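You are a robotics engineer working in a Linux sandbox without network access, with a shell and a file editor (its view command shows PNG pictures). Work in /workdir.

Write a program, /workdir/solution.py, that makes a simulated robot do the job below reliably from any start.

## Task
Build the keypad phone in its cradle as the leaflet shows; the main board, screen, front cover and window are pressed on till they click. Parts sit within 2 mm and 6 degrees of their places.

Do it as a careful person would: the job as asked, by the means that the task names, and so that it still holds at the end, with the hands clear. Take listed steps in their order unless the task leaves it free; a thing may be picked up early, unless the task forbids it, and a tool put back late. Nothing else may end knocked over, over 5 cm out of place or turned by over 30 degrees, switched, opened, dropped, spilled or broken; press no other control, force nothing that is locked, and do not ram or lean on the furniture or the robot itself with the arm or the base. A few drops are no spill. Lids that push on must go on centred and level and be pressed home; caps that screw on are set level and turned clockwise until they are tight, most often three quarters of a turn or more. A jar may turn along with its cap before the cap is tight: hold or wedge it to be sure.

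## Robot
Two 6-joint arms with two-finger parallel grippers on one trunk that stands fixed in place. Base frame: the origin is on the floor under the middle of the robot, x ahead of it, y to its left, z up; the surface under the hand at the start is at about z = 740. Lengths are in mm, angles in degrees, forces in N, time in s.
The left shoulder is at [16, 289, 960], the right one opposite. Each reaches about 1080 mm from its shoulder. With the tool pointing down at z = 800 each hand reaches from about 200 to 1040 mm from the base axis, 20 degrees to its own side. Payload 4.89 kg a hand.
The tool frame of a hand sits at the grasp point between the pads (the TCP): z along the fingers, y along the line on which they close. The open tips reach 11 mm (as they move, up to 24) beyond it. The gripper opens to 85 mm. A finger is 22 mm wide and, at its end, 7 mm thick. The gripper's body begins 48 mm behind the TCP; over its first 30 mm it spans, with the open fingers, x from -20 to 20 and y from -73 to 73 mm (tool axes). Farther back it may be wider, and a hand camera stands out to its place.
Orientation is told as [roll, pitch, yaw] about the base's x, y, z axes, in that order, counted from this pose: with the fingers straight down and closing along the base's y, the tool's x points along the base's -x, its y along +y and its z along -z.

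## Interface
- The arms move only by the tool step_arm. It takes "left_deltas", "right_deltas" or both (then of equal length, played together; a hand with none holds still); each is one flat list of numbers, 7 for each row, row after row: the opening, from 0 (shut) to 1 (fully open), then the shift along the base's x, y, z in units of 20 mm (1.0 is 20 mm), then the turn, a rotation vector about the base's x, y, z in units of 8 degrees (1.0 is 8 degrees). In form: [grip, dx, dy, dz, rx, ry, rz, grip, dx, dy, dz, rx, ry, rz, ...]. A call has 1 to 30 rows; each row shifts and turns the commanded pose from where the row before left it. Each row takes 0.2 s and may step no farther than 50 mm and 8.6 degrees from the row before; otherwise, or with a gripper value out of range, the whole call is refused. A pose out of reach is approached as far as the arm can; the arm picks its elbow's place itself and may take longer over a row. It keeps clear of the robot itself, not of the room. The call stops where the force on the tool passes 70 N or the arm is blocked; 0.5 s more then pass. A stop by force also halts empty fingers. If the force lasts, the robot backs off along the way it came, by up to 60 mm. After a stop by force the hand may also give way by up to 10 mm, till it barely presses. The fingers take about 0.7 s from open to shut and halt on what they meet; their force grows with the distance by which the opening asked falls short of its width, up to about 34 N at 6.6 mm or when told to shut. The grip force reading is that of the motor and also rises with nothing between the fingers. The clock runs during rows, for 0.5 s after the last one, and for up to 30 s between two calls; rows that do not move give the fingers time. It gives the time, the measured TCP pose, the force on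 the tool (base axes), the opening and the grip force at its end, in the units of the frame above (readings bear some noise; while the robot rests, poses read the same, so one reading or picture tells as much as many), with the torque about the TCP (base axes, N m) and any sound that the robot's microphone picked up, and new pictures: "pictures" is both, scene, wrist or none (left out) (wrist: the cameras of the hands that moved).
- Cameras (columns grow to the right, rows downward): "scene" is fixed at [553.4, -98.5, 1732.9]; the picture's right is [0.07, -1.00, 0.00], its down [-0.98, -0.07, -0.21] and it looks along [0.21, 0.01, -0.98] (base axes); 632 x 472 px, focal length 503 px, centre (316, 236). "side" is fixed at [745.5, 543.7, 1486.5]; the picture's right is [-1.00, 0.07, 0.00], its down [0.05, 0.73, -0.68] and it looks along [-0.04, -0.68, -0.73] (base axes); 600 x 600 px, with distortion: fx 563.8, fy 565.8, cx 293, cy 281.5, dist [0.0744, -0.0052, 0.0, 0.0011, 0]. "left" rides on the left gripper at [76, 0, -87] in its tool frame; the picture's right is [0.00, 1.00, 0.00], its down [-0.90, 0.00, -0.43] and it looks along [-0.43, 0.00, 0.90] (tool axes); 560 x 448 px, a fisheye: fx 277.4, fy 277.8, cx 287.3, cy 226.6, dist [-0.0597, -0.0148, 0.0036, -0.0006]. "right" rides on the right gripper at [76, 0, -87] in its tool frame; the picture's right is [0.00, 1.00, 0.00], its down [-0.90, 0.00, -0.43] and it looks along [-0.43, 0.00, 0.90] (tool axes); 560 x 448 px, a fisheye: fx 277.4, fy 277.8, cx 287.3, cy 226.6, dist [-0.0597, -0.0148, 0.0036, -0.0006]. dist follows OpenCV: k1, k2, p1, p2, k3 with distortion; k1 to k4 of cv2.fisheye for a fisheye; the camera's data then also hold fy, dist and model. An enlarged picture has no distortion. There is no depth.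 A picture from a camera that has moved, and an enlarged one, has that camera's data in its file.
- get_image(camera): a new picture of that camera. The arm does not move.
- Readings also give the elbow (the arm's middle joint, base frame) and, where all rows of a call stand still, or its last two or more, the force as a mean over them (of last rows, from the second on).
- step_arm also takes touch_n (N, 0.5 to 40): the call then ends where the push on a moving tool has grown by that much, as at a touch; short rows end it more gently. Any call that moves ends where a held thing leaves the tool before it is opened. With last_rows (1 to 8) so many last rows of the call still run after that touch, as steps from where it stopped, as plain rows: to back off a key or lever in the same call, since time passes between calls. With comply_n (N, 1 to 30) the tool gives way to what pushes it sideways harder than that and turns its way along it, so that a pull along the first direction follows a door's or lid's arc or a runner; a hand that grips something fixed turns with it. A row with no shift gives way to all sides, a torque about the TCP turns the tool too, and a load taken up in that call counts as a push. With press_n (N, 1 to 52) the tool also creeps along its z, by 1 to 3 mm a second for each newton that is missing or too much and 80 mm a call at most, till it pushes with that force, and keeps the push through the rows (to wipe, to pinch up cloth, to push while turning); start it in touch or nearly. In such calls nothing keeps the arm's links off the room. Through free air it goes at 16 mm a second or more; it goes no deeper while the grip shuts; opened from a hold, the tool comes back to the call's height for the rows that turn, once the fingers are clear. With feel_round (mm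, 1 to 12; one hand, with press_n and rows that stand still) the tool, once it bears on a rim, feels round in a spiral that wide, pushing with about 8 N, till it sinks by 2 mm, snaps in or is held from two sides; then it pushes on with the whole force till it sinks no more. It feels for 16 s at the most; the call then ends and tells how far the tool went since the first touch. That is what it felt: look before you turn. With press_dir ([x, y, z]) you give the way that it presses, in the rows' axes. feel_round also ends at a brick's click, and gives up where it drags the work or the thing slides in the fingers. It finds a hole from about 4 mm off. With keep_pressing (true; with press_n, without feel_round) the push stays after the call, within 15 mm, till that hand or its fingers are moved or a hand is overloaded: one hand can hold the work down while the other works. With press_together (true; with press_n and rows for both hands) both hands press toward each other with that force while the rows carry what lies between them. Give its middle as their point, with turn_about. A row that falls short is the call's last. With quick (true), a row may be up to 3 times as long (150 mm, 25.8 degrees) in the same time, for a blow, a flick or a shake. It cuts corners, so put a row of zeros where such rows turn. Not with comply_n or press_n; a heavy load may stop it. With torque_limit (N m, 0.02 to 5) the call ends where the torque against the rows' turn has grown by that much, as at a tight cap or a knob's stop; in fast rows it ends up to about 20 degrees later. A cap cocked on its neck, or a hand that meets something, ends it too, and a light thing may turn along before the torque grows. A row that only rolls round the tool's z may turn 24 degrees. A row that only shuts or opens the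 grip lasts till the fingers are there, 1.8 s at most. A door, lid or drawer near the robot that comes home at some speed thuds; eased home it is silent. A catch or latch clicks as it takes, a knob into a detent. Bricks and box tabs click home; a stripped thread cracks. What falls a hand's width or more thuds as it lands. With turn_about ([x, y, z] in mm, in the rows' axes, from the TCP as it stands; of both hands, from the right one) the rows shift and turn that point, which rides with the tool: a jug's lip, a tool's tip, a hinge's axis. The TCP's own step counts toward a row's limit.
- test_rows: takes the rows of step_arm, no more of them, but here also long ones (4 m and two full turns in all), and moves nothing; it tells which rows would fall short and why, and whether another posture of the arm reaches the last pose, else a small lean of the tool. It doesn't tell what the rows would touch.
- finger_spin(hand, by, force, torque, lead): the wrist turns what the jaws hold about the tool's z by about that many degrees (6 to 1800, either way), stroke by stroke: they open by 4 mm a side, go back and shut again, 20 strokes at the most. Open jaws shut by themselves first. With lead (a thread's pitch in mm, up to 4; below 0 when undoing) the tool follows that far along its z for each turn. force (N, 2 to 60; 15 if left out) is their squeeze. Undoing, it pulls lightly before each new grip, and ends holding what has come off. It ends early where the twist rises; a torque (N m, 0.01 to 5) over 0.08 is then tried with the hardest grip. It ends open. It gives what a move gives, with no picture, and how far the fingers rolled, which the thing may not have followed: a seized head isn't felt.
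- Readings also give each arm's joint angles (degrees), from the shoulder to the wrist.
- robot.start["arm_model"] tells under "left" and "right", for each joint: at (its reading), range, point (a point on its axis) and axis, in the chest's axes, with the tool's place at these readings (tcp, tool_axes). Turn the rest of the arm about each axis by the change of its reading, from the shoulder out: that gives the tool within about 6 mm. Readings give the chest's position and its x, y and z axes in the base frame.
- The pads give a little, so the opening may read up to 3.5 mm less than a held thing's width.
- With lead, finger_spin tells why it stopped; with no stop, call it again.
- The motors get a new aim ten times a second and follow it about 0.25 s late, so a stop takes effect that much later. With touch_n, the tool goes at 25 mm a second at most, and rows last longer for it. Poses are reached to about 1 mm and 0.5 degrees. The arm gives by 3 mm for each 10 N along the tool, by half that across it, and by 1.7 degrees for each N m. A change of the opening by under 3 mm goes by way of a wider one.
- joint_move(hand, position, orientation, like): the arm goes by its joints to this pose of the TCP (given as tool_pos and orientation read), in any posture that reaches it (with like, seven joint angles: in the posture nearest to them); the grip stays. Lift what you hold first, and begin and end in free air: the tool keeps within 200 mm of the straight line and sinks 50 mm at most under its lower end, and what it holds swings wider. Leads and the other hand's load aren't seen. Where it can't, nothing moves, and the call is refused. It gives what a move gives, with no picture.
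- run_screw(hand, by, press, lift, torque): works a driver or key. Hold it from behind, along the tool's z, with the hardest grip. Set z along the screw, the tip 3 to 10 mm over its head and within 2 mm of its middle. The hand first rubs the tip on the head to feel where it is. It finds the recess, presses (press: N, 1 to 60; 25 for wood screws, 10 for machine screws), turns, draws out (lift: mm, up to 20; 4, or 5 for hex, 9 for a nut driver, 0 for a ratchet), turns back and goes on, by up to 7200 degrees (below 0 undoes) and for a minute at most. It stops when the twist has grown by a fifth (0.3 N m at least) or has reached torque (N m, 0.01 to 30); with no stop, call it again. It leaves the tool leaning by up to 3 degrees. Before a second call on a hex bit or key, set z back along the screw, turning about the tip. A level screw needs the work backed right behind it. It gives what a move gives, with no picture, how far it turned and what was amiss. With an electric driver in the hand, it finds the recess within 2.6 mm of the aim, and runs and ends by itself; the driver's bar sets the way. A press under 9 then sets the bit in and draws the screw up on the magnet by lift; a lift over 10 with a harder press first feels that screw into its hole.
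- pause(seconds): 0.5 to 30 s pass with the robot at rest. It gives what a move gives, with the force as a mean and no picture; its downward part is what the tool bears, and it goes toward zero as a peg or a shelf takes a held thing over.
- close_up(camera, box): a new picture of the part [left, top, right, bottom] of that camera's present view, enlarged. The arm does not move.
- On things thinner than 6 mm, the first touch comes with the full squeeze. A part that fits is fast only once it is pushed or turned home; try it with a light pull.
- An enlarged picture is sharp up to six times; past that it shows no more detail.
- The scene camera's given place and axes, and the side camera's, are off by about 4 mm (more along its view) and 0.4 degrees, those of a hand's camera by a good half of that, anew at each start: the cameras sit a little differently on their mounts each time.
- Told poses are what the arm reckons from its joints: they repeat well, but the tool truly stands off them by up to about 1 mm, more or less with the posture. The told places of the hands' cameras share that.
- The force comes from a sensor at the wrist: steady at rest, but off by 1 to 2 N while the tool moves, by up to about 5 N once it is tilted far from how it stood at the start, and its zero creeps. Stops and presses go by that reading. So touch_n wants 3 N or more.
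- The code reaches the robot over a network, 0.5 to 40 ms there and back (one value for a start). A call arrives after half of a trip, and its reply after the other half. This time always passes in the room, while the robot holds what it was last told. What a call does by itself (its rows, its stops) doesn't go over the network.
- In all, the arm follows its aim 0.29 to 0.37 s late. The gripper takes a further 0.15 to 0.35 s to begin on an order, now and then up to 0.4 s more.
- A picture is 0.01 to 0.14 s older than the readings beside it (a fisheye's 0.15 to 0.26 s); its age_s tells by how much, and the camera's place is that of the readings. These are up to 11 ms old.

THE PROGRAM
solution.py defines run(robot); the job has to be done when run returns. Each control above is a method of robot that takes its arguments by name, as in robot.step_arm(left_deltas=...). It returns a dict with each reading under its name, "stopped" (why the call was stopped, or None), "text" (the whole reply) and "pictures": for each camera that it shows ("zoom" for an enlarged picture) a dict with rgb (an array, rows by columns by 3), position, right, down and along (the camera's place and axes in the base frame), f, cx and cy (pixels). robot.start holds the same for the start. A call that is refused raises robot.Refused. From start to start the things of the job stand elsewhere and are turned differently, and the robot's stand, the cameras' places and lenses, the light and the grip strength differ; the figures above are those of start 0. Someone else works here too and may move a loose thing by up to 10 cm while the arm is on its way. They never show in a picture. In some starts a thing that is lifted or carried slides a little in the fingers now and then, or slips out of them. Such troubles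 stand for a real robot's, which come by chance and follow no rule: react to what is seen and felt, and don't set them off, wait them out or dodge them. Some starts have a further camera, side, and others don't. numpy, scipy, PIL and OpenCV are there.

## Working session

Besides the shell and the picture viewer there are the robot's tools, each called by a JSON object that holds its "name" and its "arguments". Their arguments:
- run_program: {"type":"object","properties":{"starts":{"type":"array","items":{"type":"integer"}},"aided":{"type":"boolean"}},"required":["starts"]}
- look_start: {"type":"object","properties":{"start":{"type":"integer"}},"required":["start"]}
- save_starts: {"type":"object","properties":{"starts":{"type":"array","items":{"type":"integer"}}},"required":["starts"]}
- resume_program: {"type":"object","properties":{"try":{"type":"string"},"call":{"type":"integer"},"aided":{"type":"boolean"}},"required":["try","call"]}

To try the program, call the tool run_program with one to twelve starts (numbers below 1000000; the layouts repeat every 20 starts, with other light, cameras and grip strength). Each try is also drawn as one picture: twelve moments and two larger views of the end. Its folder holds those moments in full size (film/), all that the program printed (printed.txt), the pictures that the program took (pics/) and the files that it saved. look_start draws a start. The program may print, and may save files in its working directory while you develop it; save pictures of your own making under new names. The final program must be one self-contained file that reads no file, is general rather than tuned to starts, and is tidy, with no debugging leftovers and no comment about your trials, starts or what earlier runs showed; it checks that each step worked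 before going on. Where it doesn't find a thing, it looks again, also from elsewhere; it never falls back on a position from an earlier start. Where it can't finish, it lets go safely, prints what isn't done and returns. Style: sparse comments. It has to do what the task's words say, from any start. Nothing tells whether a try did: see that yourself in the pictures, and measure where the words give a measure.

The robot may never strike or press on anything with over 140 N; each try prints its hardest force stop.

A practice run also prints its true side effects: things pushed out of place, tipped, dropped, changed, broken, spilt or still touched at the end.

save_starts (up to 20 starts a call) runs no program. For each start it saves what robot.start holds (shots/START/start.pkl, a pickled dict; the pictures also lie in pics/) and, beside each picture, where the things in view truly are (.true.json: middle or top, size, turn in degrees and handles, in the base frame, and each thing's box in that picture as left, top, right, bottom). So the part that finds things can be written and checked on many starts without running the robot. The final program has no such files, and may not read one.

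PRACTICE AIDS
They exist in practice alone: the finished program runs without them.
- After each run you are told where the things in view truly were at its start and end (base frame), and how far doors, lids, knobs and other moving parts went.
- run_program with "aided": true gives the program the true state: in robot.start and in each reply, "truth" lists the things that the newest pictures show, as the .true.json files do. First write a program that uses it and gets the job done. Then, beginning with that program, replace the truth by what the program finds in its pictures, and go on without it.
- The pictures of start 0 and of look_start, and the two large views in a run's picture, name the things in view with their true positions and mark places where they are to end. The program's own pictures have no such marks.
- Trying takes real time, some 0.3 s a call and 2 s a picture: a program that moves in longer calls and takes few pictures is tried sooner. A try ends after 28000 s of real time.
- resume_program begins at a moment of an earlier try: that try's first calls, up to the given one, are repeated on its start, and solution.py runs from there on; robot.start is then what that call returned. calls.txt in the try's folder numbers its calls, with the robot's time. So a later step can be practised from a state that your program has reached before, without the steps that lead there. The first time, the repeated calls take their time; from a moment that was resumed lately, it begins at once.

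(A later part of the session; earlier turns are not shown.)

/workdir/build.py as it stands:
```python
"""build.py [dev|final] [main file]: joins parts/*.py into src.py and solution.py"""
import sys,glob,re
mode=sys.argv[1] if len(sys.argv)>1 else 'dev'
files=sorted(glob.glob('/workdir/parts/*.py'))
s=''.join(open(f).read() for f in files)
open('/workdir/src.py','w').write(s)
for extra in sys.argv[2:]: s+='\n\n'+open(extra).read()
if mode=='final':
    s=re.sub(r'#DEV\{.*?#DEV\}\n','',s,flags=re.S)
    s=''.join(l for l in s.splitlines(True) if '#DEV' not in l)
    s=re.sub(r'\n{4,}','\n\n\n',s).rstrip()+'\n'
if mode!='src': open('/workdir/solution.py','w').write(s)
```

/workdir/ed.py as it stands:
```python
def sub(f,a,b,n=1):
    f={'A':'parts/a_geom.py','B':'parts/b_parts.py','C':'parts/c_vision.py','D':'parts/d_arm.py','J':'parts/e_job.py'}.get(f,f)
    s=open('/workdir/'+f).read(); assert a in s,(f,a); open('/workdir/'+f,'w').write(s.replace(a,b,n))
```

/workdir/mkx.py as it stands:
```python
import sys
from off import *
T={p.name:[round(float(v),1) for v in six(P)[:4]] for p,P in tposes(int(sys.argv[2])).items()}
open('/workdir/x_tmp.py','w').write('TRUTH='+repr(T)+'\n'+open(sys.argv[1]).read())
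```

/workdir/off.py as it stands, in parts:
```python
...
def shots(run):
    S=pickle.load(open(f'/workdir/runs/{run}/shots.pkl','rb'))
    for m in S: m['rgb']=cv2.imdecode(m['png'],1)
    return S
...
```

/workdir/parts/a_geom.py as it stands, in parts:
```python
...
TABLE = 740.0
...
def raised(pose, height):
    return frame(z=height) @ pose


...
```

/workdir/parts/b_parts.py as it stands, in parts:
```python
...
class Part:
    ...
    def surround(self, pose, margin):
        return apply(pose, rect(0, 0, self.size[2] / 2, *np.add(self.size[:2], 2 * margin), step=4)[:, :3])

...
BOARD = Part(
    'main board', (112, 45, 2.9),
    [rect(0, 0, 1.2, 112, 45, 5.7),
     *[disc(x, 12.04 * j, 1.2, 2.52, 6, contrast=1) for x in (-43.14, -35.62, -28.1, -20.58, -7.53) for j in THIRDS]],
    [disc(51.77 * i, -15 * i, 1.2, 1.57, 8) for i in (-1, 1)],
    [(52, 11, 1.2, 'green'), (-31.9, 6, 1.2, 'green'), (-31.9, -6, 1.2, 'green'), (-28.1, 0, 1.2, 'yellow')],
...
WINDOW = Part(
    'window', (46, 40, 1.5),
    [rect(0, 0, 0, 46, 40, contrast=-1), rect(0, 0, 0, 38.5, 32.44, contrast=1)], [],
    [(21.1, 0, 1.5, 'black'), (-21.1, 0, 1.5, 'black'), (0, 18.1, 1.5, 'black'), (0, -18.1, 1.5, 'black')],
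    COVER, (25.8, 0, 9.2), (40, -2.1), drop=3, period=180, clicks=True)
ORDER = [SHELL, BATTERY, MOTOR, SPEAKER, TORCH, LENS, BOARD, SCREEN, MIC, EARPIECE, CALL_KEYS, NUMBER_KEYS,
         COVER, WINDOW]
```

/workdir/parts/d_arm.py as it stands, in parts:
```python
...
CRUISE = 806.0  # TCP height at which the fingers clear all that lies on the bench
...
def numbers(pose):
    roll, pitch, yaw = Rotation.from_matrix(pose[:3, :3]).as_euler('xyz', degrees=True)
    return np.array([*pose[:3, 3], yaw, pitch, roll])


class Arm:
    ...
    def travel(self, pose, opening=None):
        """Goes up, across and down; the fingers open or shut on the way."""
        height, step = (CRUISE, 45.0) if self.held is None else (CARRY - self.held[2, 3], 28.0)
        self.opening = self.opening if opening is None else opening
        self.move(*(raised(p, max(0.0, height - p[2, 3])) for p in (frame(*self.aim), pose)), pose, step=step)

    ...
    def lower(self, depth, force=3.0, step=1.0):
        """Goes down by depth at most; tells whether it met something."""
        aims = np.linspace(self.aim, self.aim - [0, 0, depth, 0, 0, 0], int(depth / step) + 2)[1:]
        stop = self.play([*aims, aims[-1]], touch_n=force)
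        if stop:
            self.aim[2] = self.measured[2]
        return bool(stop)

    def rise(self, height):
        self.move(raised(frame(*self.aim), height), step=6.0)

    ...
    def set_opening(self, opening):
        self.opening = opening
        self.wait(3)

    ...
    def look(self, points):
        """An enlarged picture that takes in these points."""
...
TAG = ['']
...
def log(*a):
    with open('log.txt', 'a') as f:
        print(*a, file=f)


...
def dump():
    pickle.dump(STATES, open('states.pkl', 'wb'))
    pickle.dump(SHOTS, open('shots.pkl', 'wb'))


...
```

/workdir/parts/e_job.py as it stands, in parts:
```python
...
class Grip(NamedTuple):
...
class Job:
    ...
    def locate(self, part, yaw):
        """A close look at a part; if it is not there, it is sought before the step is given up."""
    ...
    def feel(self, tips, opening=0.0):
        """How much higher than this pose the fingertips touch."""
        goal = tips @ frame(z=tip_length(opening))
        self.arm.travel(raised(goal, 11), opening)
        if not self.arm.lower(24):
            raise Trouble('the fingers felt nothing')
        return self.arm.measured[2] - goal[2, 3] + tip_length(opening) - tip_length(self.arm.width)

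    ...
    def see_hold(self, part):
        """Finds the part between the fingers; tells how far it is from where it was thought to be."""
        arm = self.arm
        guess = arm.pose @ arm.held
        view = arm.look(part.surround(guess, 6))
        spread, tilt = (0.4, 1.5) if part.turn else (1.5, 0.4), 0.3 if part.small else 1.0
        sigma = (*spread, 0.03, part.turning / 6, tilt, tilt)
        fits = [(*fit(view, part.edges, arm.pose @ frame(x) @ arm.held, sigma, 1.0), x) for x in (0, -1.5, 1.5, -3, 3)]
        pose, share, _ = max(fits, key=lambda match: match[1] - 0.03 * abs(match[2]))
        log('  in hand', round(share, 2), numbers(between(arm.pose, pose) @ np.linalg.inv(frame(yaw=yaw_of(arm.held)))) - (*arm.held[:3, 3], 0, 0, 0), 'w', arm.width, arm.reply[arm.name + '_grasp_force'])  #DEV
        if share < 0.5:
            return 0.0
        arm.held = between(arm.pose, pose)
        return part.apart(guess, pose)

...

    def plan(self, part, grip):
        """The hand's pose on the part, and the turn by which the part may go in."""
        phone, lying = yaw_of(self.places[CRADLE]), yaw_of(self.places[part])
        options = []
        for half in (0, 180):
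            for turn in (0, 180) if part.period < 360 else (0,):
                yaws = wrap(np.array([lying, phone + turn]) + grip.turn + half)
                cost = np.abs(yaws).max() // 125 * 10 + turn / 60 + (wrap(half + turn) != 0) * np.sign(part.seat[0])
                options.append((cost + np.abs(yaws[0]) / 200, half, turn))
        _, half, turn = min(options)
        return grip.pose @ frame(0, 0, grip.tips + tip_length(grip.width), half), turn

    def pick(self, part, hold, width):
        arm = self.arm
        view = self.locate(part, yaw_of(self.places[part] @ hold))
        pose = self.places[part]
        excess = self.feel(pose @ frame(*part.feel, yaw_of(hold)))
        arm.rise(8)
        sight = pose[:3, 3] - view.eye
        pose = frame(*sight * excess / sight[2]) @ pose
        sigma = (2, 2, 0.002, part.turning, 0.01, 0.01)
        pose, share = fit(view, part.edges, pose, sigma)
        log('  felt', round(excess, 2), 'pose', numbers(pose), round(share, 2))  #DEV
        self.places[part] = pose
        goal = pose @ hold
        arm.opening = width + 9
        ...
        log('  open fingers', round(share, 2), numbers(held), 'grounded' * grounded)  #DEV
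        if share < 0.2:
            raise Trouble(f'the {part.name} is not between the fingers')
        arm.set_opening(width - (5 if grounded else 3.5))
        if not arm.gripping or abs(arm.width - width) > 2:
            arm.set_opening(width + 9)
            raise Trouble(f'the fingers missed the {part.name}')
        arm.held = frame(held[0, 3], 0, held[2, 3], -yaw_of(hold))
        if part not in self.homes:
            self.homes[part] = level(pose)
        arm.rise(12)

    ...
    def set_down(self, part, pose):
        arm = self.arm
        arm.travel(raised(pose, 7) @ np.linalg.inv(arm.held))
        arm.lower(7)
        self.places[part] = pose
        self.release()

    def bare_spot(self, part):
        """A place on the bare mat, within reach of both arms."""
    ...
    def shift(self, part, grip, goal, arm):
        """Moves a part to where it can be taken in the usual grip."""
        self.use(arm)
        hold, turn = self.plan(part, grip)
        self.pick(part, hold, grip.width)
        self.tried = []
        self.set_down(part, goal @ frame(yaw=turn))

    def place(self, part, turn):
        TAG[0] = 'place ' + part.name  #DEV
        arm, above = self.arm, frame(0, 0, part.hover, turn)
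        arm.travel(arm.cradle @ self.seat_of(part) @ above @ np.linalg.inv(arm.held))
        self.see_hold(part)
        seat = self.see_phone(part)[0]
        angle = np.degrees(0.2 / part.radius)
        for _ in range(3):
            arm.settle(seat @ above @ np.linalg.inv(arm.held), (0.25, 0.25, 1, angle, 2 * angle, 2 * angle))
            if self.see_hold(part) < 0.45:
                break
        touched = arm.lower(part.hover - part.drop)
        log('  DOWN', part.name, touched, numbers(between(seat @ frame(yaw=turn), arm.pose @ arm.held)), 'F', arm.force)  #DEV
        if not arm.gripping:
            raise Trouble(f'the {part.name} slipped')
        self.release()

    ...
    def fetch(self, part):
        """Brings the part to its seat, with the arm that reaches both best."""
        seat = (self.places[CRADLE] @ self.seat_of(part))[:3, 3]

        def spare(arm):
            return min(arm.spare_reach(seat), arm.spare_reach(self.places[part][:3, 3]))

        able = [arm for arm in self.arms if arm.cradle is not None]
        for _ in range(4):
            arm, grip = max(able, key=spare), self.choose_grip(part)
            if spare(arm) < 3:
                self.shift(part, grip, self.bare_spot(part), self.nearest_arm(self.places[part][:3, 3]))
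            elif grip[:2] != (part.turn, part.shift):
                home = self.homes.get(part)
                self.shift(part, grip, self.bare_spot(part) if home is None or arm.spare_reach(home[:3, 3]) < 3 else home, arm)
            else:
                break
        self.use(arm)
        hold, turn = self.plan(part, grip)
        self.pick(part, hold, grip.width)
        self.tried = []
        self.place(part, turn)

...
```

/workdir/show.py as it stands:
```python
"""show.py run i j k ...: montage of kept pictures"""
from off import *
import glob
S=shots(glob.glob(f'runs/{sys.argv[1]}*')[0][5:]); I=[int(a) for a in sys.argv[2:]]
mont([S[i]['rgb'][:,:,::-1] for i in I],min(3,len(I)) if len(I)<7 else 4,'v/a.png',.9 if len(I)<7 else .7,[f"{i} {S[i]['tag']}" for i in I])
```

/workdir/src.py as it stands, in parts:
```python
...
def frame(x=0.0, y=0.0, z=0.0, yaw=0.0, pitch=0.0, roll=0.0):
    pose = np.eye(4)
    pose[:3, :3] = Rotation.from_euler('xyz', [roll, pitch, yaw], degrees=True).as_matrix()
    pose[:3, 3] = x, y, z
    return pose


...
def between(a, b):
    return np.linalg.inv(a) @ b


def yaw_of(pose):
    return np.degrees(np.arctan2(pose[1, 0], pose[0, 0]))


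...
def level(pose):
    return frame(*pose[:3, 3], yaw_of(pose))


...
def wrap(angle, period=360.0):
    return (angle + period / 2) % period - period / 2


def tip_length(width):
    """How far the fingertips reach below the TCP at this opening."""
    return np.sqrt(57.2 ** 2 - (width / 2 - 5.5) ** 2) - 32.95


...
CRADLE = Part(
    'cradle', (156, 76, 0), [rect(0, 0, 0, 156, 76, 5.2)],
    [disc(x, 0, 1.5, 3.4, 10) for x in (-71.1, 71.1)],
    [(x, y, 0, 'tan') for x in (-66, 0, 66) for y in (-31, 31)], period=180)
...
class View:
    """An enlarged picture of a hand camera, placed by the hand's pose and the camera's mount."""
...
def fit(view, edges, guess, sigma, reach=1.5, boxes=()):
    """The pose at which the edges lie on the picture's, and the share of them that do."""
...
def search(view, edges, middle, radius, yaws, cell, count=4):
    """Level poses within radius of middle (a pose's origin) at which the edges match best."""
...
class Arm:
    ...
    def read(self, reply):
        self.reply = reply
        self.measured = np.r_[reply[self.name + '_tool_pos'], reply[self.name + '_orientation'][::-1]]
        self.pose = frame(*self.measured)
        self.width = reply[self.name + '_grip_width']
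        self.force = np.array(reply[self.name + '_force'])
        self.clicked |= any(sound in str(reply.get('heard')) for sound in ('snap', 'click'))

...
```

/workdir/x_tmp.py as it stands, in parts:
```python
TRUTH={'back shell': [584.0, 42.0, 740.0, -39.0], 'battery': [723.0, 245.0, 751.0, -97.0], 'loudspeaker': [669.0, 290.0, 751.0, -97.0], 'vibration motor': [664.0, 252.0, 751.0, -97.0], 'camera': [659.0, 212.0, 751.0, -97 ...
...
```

View /workdir/v/b.png

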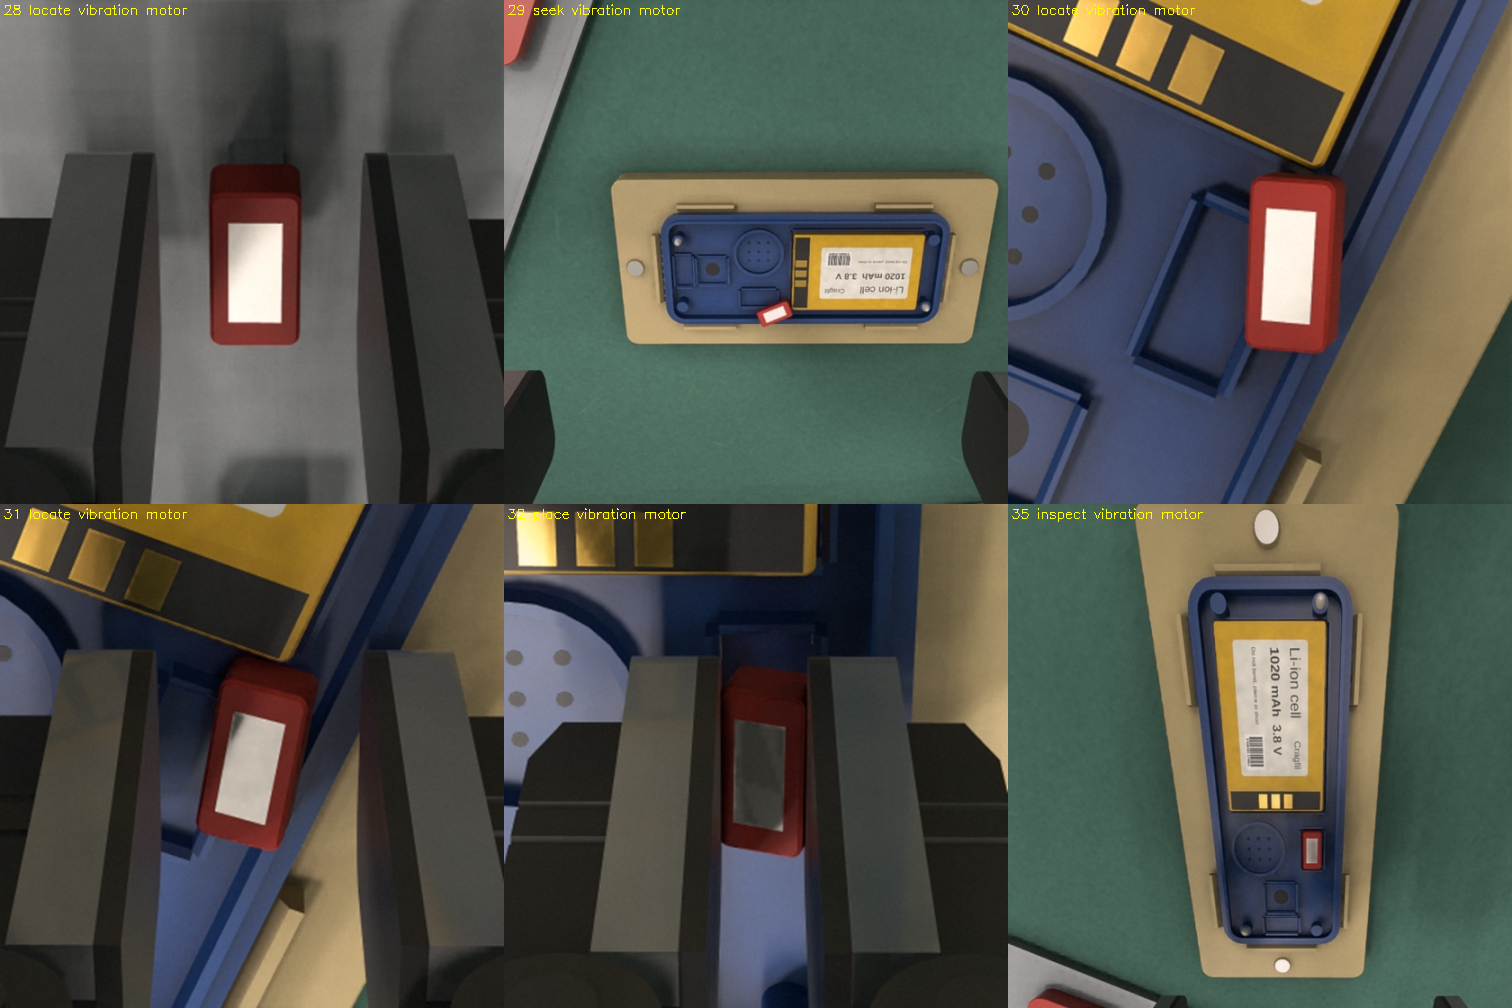

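```bash
cd /workdir && python3 - <<'E'
import glob,re,collections,numpy as np
D=collections.defaultdict(list)
for d in sorted(glob.glob('runs/025*'))+['runs/024_start9']:
    n=0
    for l in open(d+'/log.txt'):
        if l.startswith('PART'): part=l[5:].strip()
        if l.startswith('  open f'): n=0
        m=re.match(r'  in hand ([\d.]+) \[(.*)\]',l)
        if m:
            if n==0: D[part].append([float(m[1])]+[float(v) for v in m[2].split()])
            n+=1
np.set_printoptions(precision=1,suppress=True,linewidth=200)
for k,v in D.items():
    v=np.array(v); print(f'{k[:9]:9} share',(v[:,0]*100).astype(int),'x',v[:,1],'y',v[:,2],'pitch',v[:,5],'roll',v[:,6])
E
python3 show.py 025_start19 45 46 48 108 109 112 && cp v/a.png v/b.png
```

```text
back shel share [91 73 98 93 96] x [-0.2  0.4 -0.1  0.1  0. ] y [-0.3 -0.4 -0.2  0.2 -0.2] pitch [-0.5 -2.3  0.1 -0.2  0.3] roll [-0.6 -2.8  0.3  0.2  0.3]
battery   share [82 82 89 90 87] x [-0.4 -0.  -0.1  0.1 -0.1] y [-0.2 -0.2 -0.1 -0.2 -0.1] pitch [ 0.6  0.6  0.4  0.  -0.1] roll [-0.2  0.  -0.6  0.5  0.3]
vibration share [77 97 85 97] x [0.1 0.4 0.  0.2] y [-0.4 -0.3 -0.1  0.1] pitch [-0.  0.  0.  0.] roll [ 0.  0.  0. -0.]
loudspeak share [ 84  89 100  79] x [0.4 0.4 0.2 0.7] y [-0.3 -0.  -0.1 -0.2] pitch [-0.  -0.  -0.1 -0. ] roll [ 0.1 -0.1  0.1  0.1]
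torch lam share [ 61  96 100  96] x [0.3 0.2 0.3 0.5] y [-0.3 -0.3 -0.3  0. ] pitch [-0.  0. -0.  0.] roll [ 0.  0.  0. -0.]
camera    share [94 90 90 90] x [0.2 0.1 0.2 0.2] y [-0.1 -0.2 -0.   0.1] pitch [0. 0. 0. 0.] roll [ 0.  0.  0. -0.]
main boar share [94 95 93 71] x [-1.6  0.3  0.2  0.1] y [-0.1 -0.3 -0.4  0.1] pitch [-1.6  0.2 -0.1  0.7] roll [-0.2 -1.1 -0.3  0.9]
screen    share [98 88 87 94] x [-0.3 -0.4  0.3  0. ] y [-0.1 -0.1  0.5  0. ] pitch [ 0.6  1.2 -0.   0.5] roll [0.3 0.3 1.6 0.8]
microphon share [73 82 91 67] x [0.3 0.6 1.2 1.4] y [ 0.  -0.1 -0.2  0.3] pitch [ 0.  0. -0.  0.] roll [-0. -0. -0. -0.]
earpiece  share [77 79 77 95] x [0.8 0.5 0.9 0.6] y [-0.  -0.3  0.1  0.1] pitch [ 0.  0.  0. -0.] roll [-0.  0. -0. -0.]
call keyp share [92 89 90 87] x [-0.2  0.  -0.1  0.2] y [-0.1 -0.2  0.1 -0.1] pitch [-0.2 -0.4 -0.2 -0.6] roll [-0.4  0.6  0.1  0.8]
number ke share [100  99  93  92] x [0.2 0.  0.2 0.3] y [-0.2 -0.2 -0.2 -0.1] pitch [-0.8 -0.6 -0.9 -1.2] roll [ 0.1  0.2 -0.8 -1.2]
front cov share [60 65 91 82] x [-0.1 -0.2 -0.2 -0.1] y [ 0.1 -0.3 -0.1 -0.1] pitch [-1.7  0.8  0.2  0.5] roll [ 0.7  0.2 -0.3 -0.1]
window    share [ 98 100 100 100] x [0.7 0.7 0.4 0.5] y [-0.1 -0.2  0.3  0. ] pitch [-0.8 -0.8 -0.2 -1.2] roll [0.1 1.1 0.6 0.7]
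```

View /workdir/v/b.png

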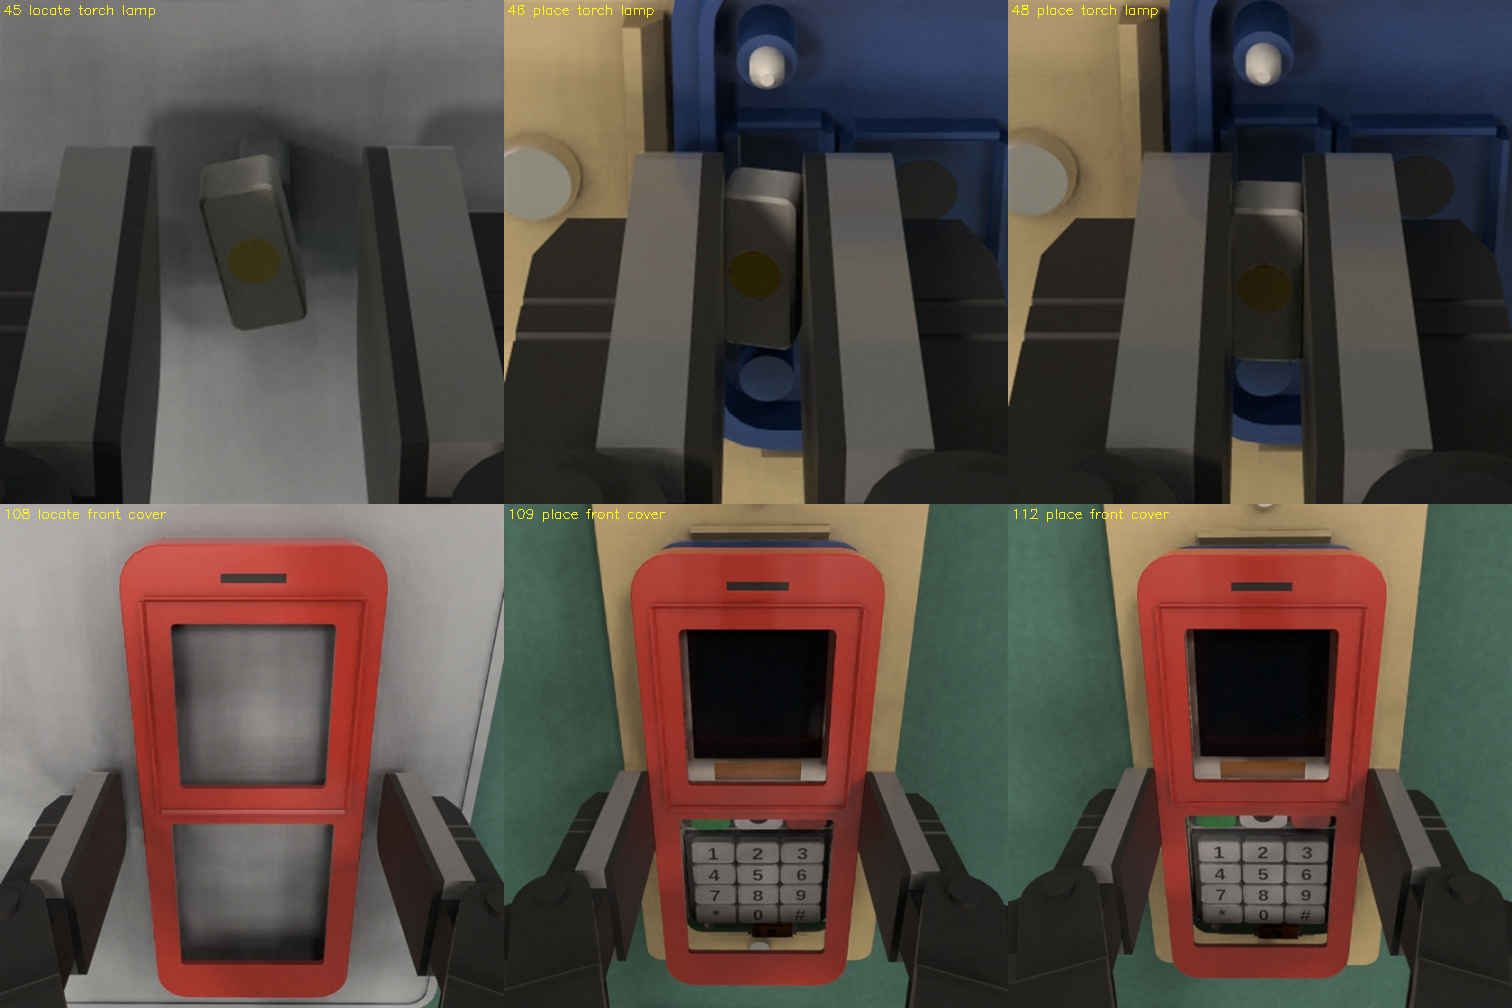

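```bash
cd /workdir && python3 - <<'E'
from ed import sub
s=open('parts/e_job.py').read()
a=s.index("    def plan(self, part, grip):"); b=s.index("    def pick(self")
s=s[:a]+'''    def hold_for(self, part, grip):
        """The hand's pose on the part; its camera looks at the phone from the middle if the wrist allows."""
        yaw = yaw_of(self.places[part]) + grip.turn
        half = min((0, 180), key=lambda half: abs(wrap(yaw + half)) // 125 * 10 + half / 180 * np.sign(part.seat[0])
                   + abs(wrap(yaw + half)) / 200)
        return grip.pose @ frame(0, 0, grip.tips + tip_length(grip.width), half)

'''+s[b:]
s=s.replace('''    def pick(self, part, hold, width):
        arm = self.arm
''','''    def pick(self, part, grip):
        arm, hold, width = self.arm, self.hold_for(part, grip), grip.width
''')
s=s.replace('''        excess = self.feel(pose @ frame(*part.feel, yaw_of(hold)))
''','''        yaw = yaw_of(hold)
        if part.small and grip.width < 0.6 * max(part.size[:2]):  # a narrow part rests steadier under crossed tips
            yaw -= np.copysign(90, yaw_of(pose @ hold))
        excess = self.feel(pose @ frame(*part.feel, yaw))
''')
s=s.replace('''        if part not in self.homes:
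            self.homes[part] = level(pose)
''','''        self.homes.setdefault(part, level(pose))
        self.tried = []
''')
s=s.replace('''        hold, turn = self.plan(part, grip)
        self.pick(part, hold, grip.width)
        self.tried = []
        self.set_down(part, goal @ frame(yaw=turn))
''','''        self.pick(part, grip)
        self.set_down(part, goal)
''')
s=s.replace('''        hold, turn = self.plan(part, grip)
        self.pick(part, hold, grip.width)
        self.tried = []
        self.place(part, turn)
''','''        self.pick(part, grip)
        self.place(part)
''')
s=s.replace("def place(self, part, turn):","def place(self, part):").replace("frame(0, 0, part.hover, turn)","frame(z=part.hover)").replace("between(seat @ frame(yaw=turn), arm.pose","between(seat, arm.pose")
s=s.replace('''        able = [arm for arm in self.arms if arm.cradle is not None]
''','''        turn = yaw_of(between(self.places[CRADLE], self.places[part]))
        self.places[part] = self.places[part] @ frame(yaw=wrap(turn, part.period) - turn)
        able = [arm for arm in self.arms if arm.cradle is not None]
''')
s=s.replace('''        sigma = (*spread, 0.03, part.turning / 6, tilt, tilt)
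        fits = [(*fit(view, part.edges, arm.pose @ frame(x) @ arm.held, sigma, 1.0), x) for x in (0, -1.5, 1.5, -3, 3)]
        pose, share, _ = max(fits, key=lambda match: match[1] - 0.03 * abs(match[2]))
''','''        sigma = (*spread, (part.radius / 70) ** 2, part.turning / 6, tilt, tilt)
        slides = [(x, 0, 0) for x in (0, -1.5, 1.5, -3, 3)]
        if not part.small:
            slides += [(x, z, pitch) for x in (-2, 0, 2) for z in (0, -1.5) for pitch in (-4, 0, 4) if z or pitch]
        pads = frame(z=2 - tip_length(arm.width))
        fits = [(*fit(view, part.edges, arm.pose @ pads @ frame(x, 0, z, 0, pitch) @ between(pads, arm.held), sigma, 1.0),
                 0.03 * np.linalg.norm((x, z, pitch / 2))) for x, z, pitch in slides]
        pose, share, _ = max(fits, key=lambda match: match[1] - match[2])
''')
open('parts/e_job.py','w').write(s)
E
python3 build.py src; cat off.py | head -40; cat > t8.py <<'E'
from off import *
import src,re,glob,time,types
src.log=lambda *a: print('   ',*a)
np.set_printoptions(precision=2,suppress=True,linewidth=200)
for run in ['025_start19','025_start20','025_start22']:
    S=shots(run); L=open(f'runs/{run}/log.txt').read().splitlines()
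    held=None
    for i,l in enumerate(L):
        if l.startswith('PART'): part=[p for p in src.ORDER if p.name==l[5:]][0]
        m=re.match(r'  open fingers [\d.]+ \[(.*)\]',l)
        if m: v=[float(x) for x in m[1].split()]; held=src.frame(v[0],0,v[2],round(v[3]/90)*90)
        if l.startswith('  in hand') and held is not None and part in (src.SHELL,src.COVER,src.BOARD,src.WINDOW):
            k=int(re.search(r'picture (\d+)',L[i-1])[1]); s=S[k]
            arm=types.SimpleNamespace(pose=s['hand'],held=held,width=s['w'],name='l',reply={'l_grasp_force':0},look=lambda p:src.View(s,s['hand'],s['w'],s['mount']))
            job=src.Job.__new__(src.Job); job.arm=arm
            print(run[-2:],part.name[:6],l[9:58],end=''); t=time.time(); job.see_hold(part); held=None
E
python3 t8.py | cut -c1-135
```

```text
import importlib,pickle,sys,time
import numpy as np,cv2
import src
from src import *
from mont import mont
np.set_printoptions(suppress=True,linewidth=200,precision=2)
def hand_of(m): return frame(*m['tp'],m['to'][2],m['to'][1],m['to'][0])
def view_of(m,mount=np.zeros(6)): return View(m,hand_of(m),m['w'],mount)
def draw(view,items,scale=1.,boxes=()):
    im=cv2.resize(np.clip(view.image,0,255).astype(np.uint8)[:,:,::-1],None,fx=scale,fy=scale,interpolation=cv2.INTER_CUBIC)
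    for edges,pose in items:
        e,P,N=facing_edges(view,edges,pose); ok=view.shows(P,boxes)
        for u in view.project(P[ok]): cv2.circle(im,tuple(int(v) for v in np.round(((u+.5)*scale-.5)*16)),14,(255,0,255),-1,cv2.LINE_AA,4)
    return im
def six(T):
    e=Rotation.from_matrix(T[:3,:3]).as_euler('xyz',degrees=True); return np.r_[T[:3,3],e[::-1]]
def shots(run):
    S=pickle.load(open(f'/workdir/runs/{run}/shots.pkl','rb'))
    for m in S: m['rgb']=cv2.imdecode(m['png'],1)
    return S
def sview(m,mount=None): return View(m,m['hand'],m['w'],m['mount'] if mount is None else mount)
TN={'back shell':SHELL,'slim battery':BATTERY,'round loudspeaker':SPEAKER,'vibration motor':MOTOR,'square camera':LENS,'torch lamp':TORCH,'earpiece':EARPIECE,'microphone':MIC,'number keypad':NUMBER_KEYS,'call keypad':CALL_KEYS,'main board':BOARD,'small screen':SCREEN,'front cover':COVER,'screen window':WINDOW}
def tposes(i):
    import dev
    return {TN[k]:frame(*t['centre'][:2],t['foot_top_z'][0],t['yaw']) for k,t in dev.truth(i%20).items() if k in TN}
19 back s  0.91 [-0.18 -0.31 -0.02  0.02 -0.48 -0.61] w 49.      in hand 0.96 [-0.19 -0.35 -0.47 -0.06  0.04  0.05] w 49.9 0
19 main b  0.94 [-1.65 -0.09 -0.01  0.02 -1.64 -0.23] w 45.      in hand 0.89 [-1.31 -0.09 -0.34  0.02 -1.59 -0.23] w 45.1 0
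19 front   0.6 [-0.07  0.07 -0.01  0.26 -1.66  0.73] w 49.9      in hand 0.94 [-0.29 -0.38 -1.88 -0.16  0.15 -0.02] w 49.9 0
19 window  0.98 [ 0.7  -0.08  0.   -0.08 -0.82  0.07] w 40.      in hand 0.98 [ 0.65 -0.09  0.1  -0.07 -0.75  0.08] w 40.0 0
20 back s  0.73 [ 0.4  -0.41 -0.03 -0.19 -2.31 -2.75] w 50.      in hand 0.92 [ 0.72 -0.35 -1.   -0.25 -2.52 -0.6 ] w 50.0 0
20 main b  0.95 [ 0.31 -0.26  0.   -0.16  0.21 -1.15] w 44.      in hand 0.92 [ 0.11 -0.27  0.19 -0.14  0.2  -1.13] w 44.9 0
20 front   0.65 [-0.24 -0.28  0.01 -0.2   0.79  0.18] w 50.      in hand 0.87 [-0.39 -0.31  0.9  -0.29 -0.21  0.48] w 50.0 0
20 window  1.0 [ 0.7  -0.22  0.   -0.57 -0.75  1.09] w 40.0      in hand 1.0 [ 0.66 -0.22  0.06 -0.57 -0.72  1.1 ] w 40.0 0
22 back s  0.93 [ 0.06  0.2  -0.    0.03 -0.21  0.17] w 49.      in hand 0.93 [ 0.06  0.2  -0.    0.03 -0.22  0.17] w 49.9 0
22 main b  0.93 [ 0.2  -0.43  0.01 -0.09 -0.13 -0.32] w 44.      in hand 0.96 [ 0.11 -0.41  0.15 -0.06  0.01 -0.12] w 44.8 0
22 front   0.91 [-0.23 -0.11 -0.   -0.25  0.17 -0.31] w 49.      in hand 0.91 [-0.2  -0.11 -0.04 -0.25  0.14 -0.29] w 49.9 0
22 window  1.0 [ 0.37  0.28  0.   -0.01 -0.23  0.56] w 40.0      in hand 1.0 [ 0.36  0.28  0.03 -0.01 -0.22  0.57] w 40.0 0
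```

```bash
cd /workdir && python3 - <<'E'
from ed import sub
sub('J',"""        arm = self.arm
        arm.travel(raised(pose, 7) @ np.linalg.inv(arm.held))
""","""        arm = self.arm
        if abs(yaw_of(pose @ np.linalg.inv(arm.held))) > 125:
            pose = pose @ frame(yaw=180)
        arm.travel(raised(pose, 7) @ np.linalg.inv(arm.held))
""")
E
grep CAL runs/025_start22/log.txt | cut -c1-110; cat > x_lean.py <<'E'
def truth_of(robot, arm, name):
    r = robot.close_up(camera=arm.name, box=[100, 50, 460, 400])
    for t in (r.get('truth') or []):
        if name in t['name']: return {k: t[k] for k in t if k in ('centre', 'yaw', 'tilt', 'foot_top_z')}


def run(robot):
    job = Job(robot)
    for p in ORDER:
        job.places[p] = frame(*TRUTH[p.name])
    job.places[CRADLE] = frame(640, -40, 752, -90)
    L, R = job.arms
    L.mount, R.mount = MOUNTS
    try:
        for part, arm, sign, leans in ((WINDOW, R, -1, (0, 30, 45, 60)), (BOARD, L, 1, (0, 45))):
            TAG[0] = part.name
            usual = Grip(part.turn, part.shift, *part.grip)
            spot_ = job.bare_spot(part)
            print('spot', numbers(spot_))
            job.shift(part, usual, spot_, arm)
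            w = part.grip[0]
            for lean in leans:
                job.locate(part, 90 * sign)
                pose = frame(*job.places[part][:2, 3], TABLE, yaw_of(job.places[part]) + (180 if sign > 0 else 0))
                goal = pose @ frame(pitch=lean) @ frame(-11 if lean else 0, 0, tip_length(w + 5))
                arm.travel(raised(goal, 8), w + 5)
                t = arm.lower(12)
                z = arm.measured[2] - goal[2, 3]
                arm.look(part.surround(pose, 10))
                arm.set_opening(w - 4.5)
                out = (arm.width, arm.reply[arm.name + '_grasp_force'], round(arm.measured[2] - goal[2, 3], 2), arm.force)
                try:
                    arm.rise(10)
                except Trouble as e:
                    print(e)
                print(part.name, lean, 'touch', t, round(z, 2), 'closed', *out, 'lifted', arm.width, arm.reply[arm.name + '_grasp_force'], truth_of(robot, arm, part.name))
                arm.look(part.surround(pose, 10))
                arm.lower(9)
                arm.set_opening(w + 6)
                arm.rise(15)
            job.places[part] = level(job.places[part])
            arm.travel(frame(*arm.aim[:2], CRUISE, 90 * sign))
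    except Trouble as t:
        print('stopped', t)
    dump()
E
python3 mkx.py x_lean.py 22 && python3 - <<'E'
import re
m=[re.search(r'mount \[(.*?)\]',l)[1].split() for l in open('/workdir/runs/025_start22/log.txt') if l.startswith('CAL')]
open('/workdir/x_tmp.py','a').write('\nMOUNTS=np.array(%r,float)\n'%m)
E
python3 build.py dev x_tmp.py
```

```text
CAL left mount [-0.8  -0.36  2.36 -0.    0.11  0.56] pose [640.18 -40.18 752.02 -90.24  -0.     0.  ] median 0
CAL right mount [-0.65 -0.79 -1.98 -0.   -0.38  0.09] pose [640.49 -40.37 752.02 -90.02  -0.    -0.  ] median 
```

{"name": "run_program", "arguments": {"starts": [22], "aided": true}}

```text
start 22: the program ran to its end; ended at 38 s after 21 calls; force stops 0; side effects: none; picture: runs/026_start22/film.png
truly, at the start (base frame, mm): back shell middle [542.0, -49.0, 745.0], turned -49.0 degrees; slim battery middle [677.0, 163.0, 754.0], turned -109.0 degrees; round loudspeaker middle [633.0, 219.0, 754.0], turned -109.0 degrees; vibration motor middle [621.0, 183.0, 754.0], turned -109.0 degrees; square camera middle [607.0, 145.0, 754.0], turned -109.0 degrees; torch lamp middle [586.0, 235.0, 754.0], turned -109.0 degrees; earpiece middle [573.0, 200.0, 753.0], turned -109.0 degrees; microphone middle [560.0, 162.0, 753.0], turned -109.0 degrees; number keypad middle [617.0, -205.0, 754.0], turned -88.0 degrees; call keypad middle [694.0, -281.0, 754.0], turned -88.0 degrees; main board middle [514.0, 220.0, 752.0], turned -109.0 degrees; small screen middle [692.0, -211.0, 753.0], turned -88.0 degrees; front cover middle [506.0, -259.0, 749.0], turned -150.0 degrees; screen window middle [618.0, -273.0, 752.0], turned -88.0 degrees; fascia parts board middle [608.0, -242.0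, 745.0], turned -88.0 degrees; small parts board middle [594.0, 192.0, 745.0], turned -109.0 degrees
truly, at the end (base frame, mm): back shell middle [542.0, -49.0, 745.0], turned -49.0 degrees; slim battery middle [677.0, 163.0, 754.0], turned -109.0 degrees; round loudspeaker middle [633.0, 219.0, 754.0], turned -109.0 degrees; vibration motor middle [621.0, 183.0, 754.0], turned -109.0 degrees; square camera middle [607.0, 145.0, 754.0], turned -109.0 degrees; torch lamp middle [586.0, 235.0, 754.0], turned -109.0 degrees; earpiece middle [573.0, 200.0, 753.0], turned -109.0 degrees; microphone middle [560.0, 162.0, 753.0], turned -109.0 degrees; number keypad middle [617.0, -205.0, 754.0], turned -88.0 degrees; call keypad middle [694.0, -281.0, 754.0], turned -88.0 degrees; main board middle [514.0, 220.0, 752.0], turned -109.0 degrees; small screen middle [692.0, -211.0, 753.0], turned -88.0 degrees; front cover middle [506.0, -259.0, 749.0], turned -150.0 degrees; screen window middle [739.0, -98.0, 741.0], turned -90.0 degrees; fascia parts board middle [608.0, -242.0, 745.0], turned -88.0 degrees; keypad phone leaflet middle [939.0, -61.0, 873.0], turned -87.0 degrees
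spot [ 740. -100.  740.  -90.    0.    0.]
stopped the window was not where it had been
```

```bash
cd /workdir && grep -v -e '^      #' runs/026*/log.txt | cut -c1-130; python3 show.py 026 0 3 4 && cp v/a.png v/b.png
```

```text
    [picture 0 bare spot window box [159, 50, 415, 298] f 441.4]
    [picture 1 locate window box [221, 105, 354, 238] f 1048.6]
  locate window 0.91 [ 619.11 -274.08  750.55  -88.43   -0.     -0.  ] moved [ 1.12  1.07 -0.45 -0.43]
  felt 0.37 pose [ 619.13 -274.    750.92  -88.49   -0.     -0.  ] 0.85
    [picture 2 locate window box [230, 222, 348, 321] f 1230.2]
  open fingers 0.96 [  0.72   0.09 -20.29  -0.08   0.1   -0.  ] 
    [picture 3 locate window box [227, 104, 351, 229] f 1119.9]
  locate window 0.44 [739.13 -97.74 742.5  -89.99  -0.    -0.  ] moved [-2.26 -0.87  2.5   0.01]
    [picture 4 seek window box [184, 119, 391, 311] f 660.8]
  seek window 0.83 [741.88 -98.37 737.31 -89.93   0.    -0.  ]
```

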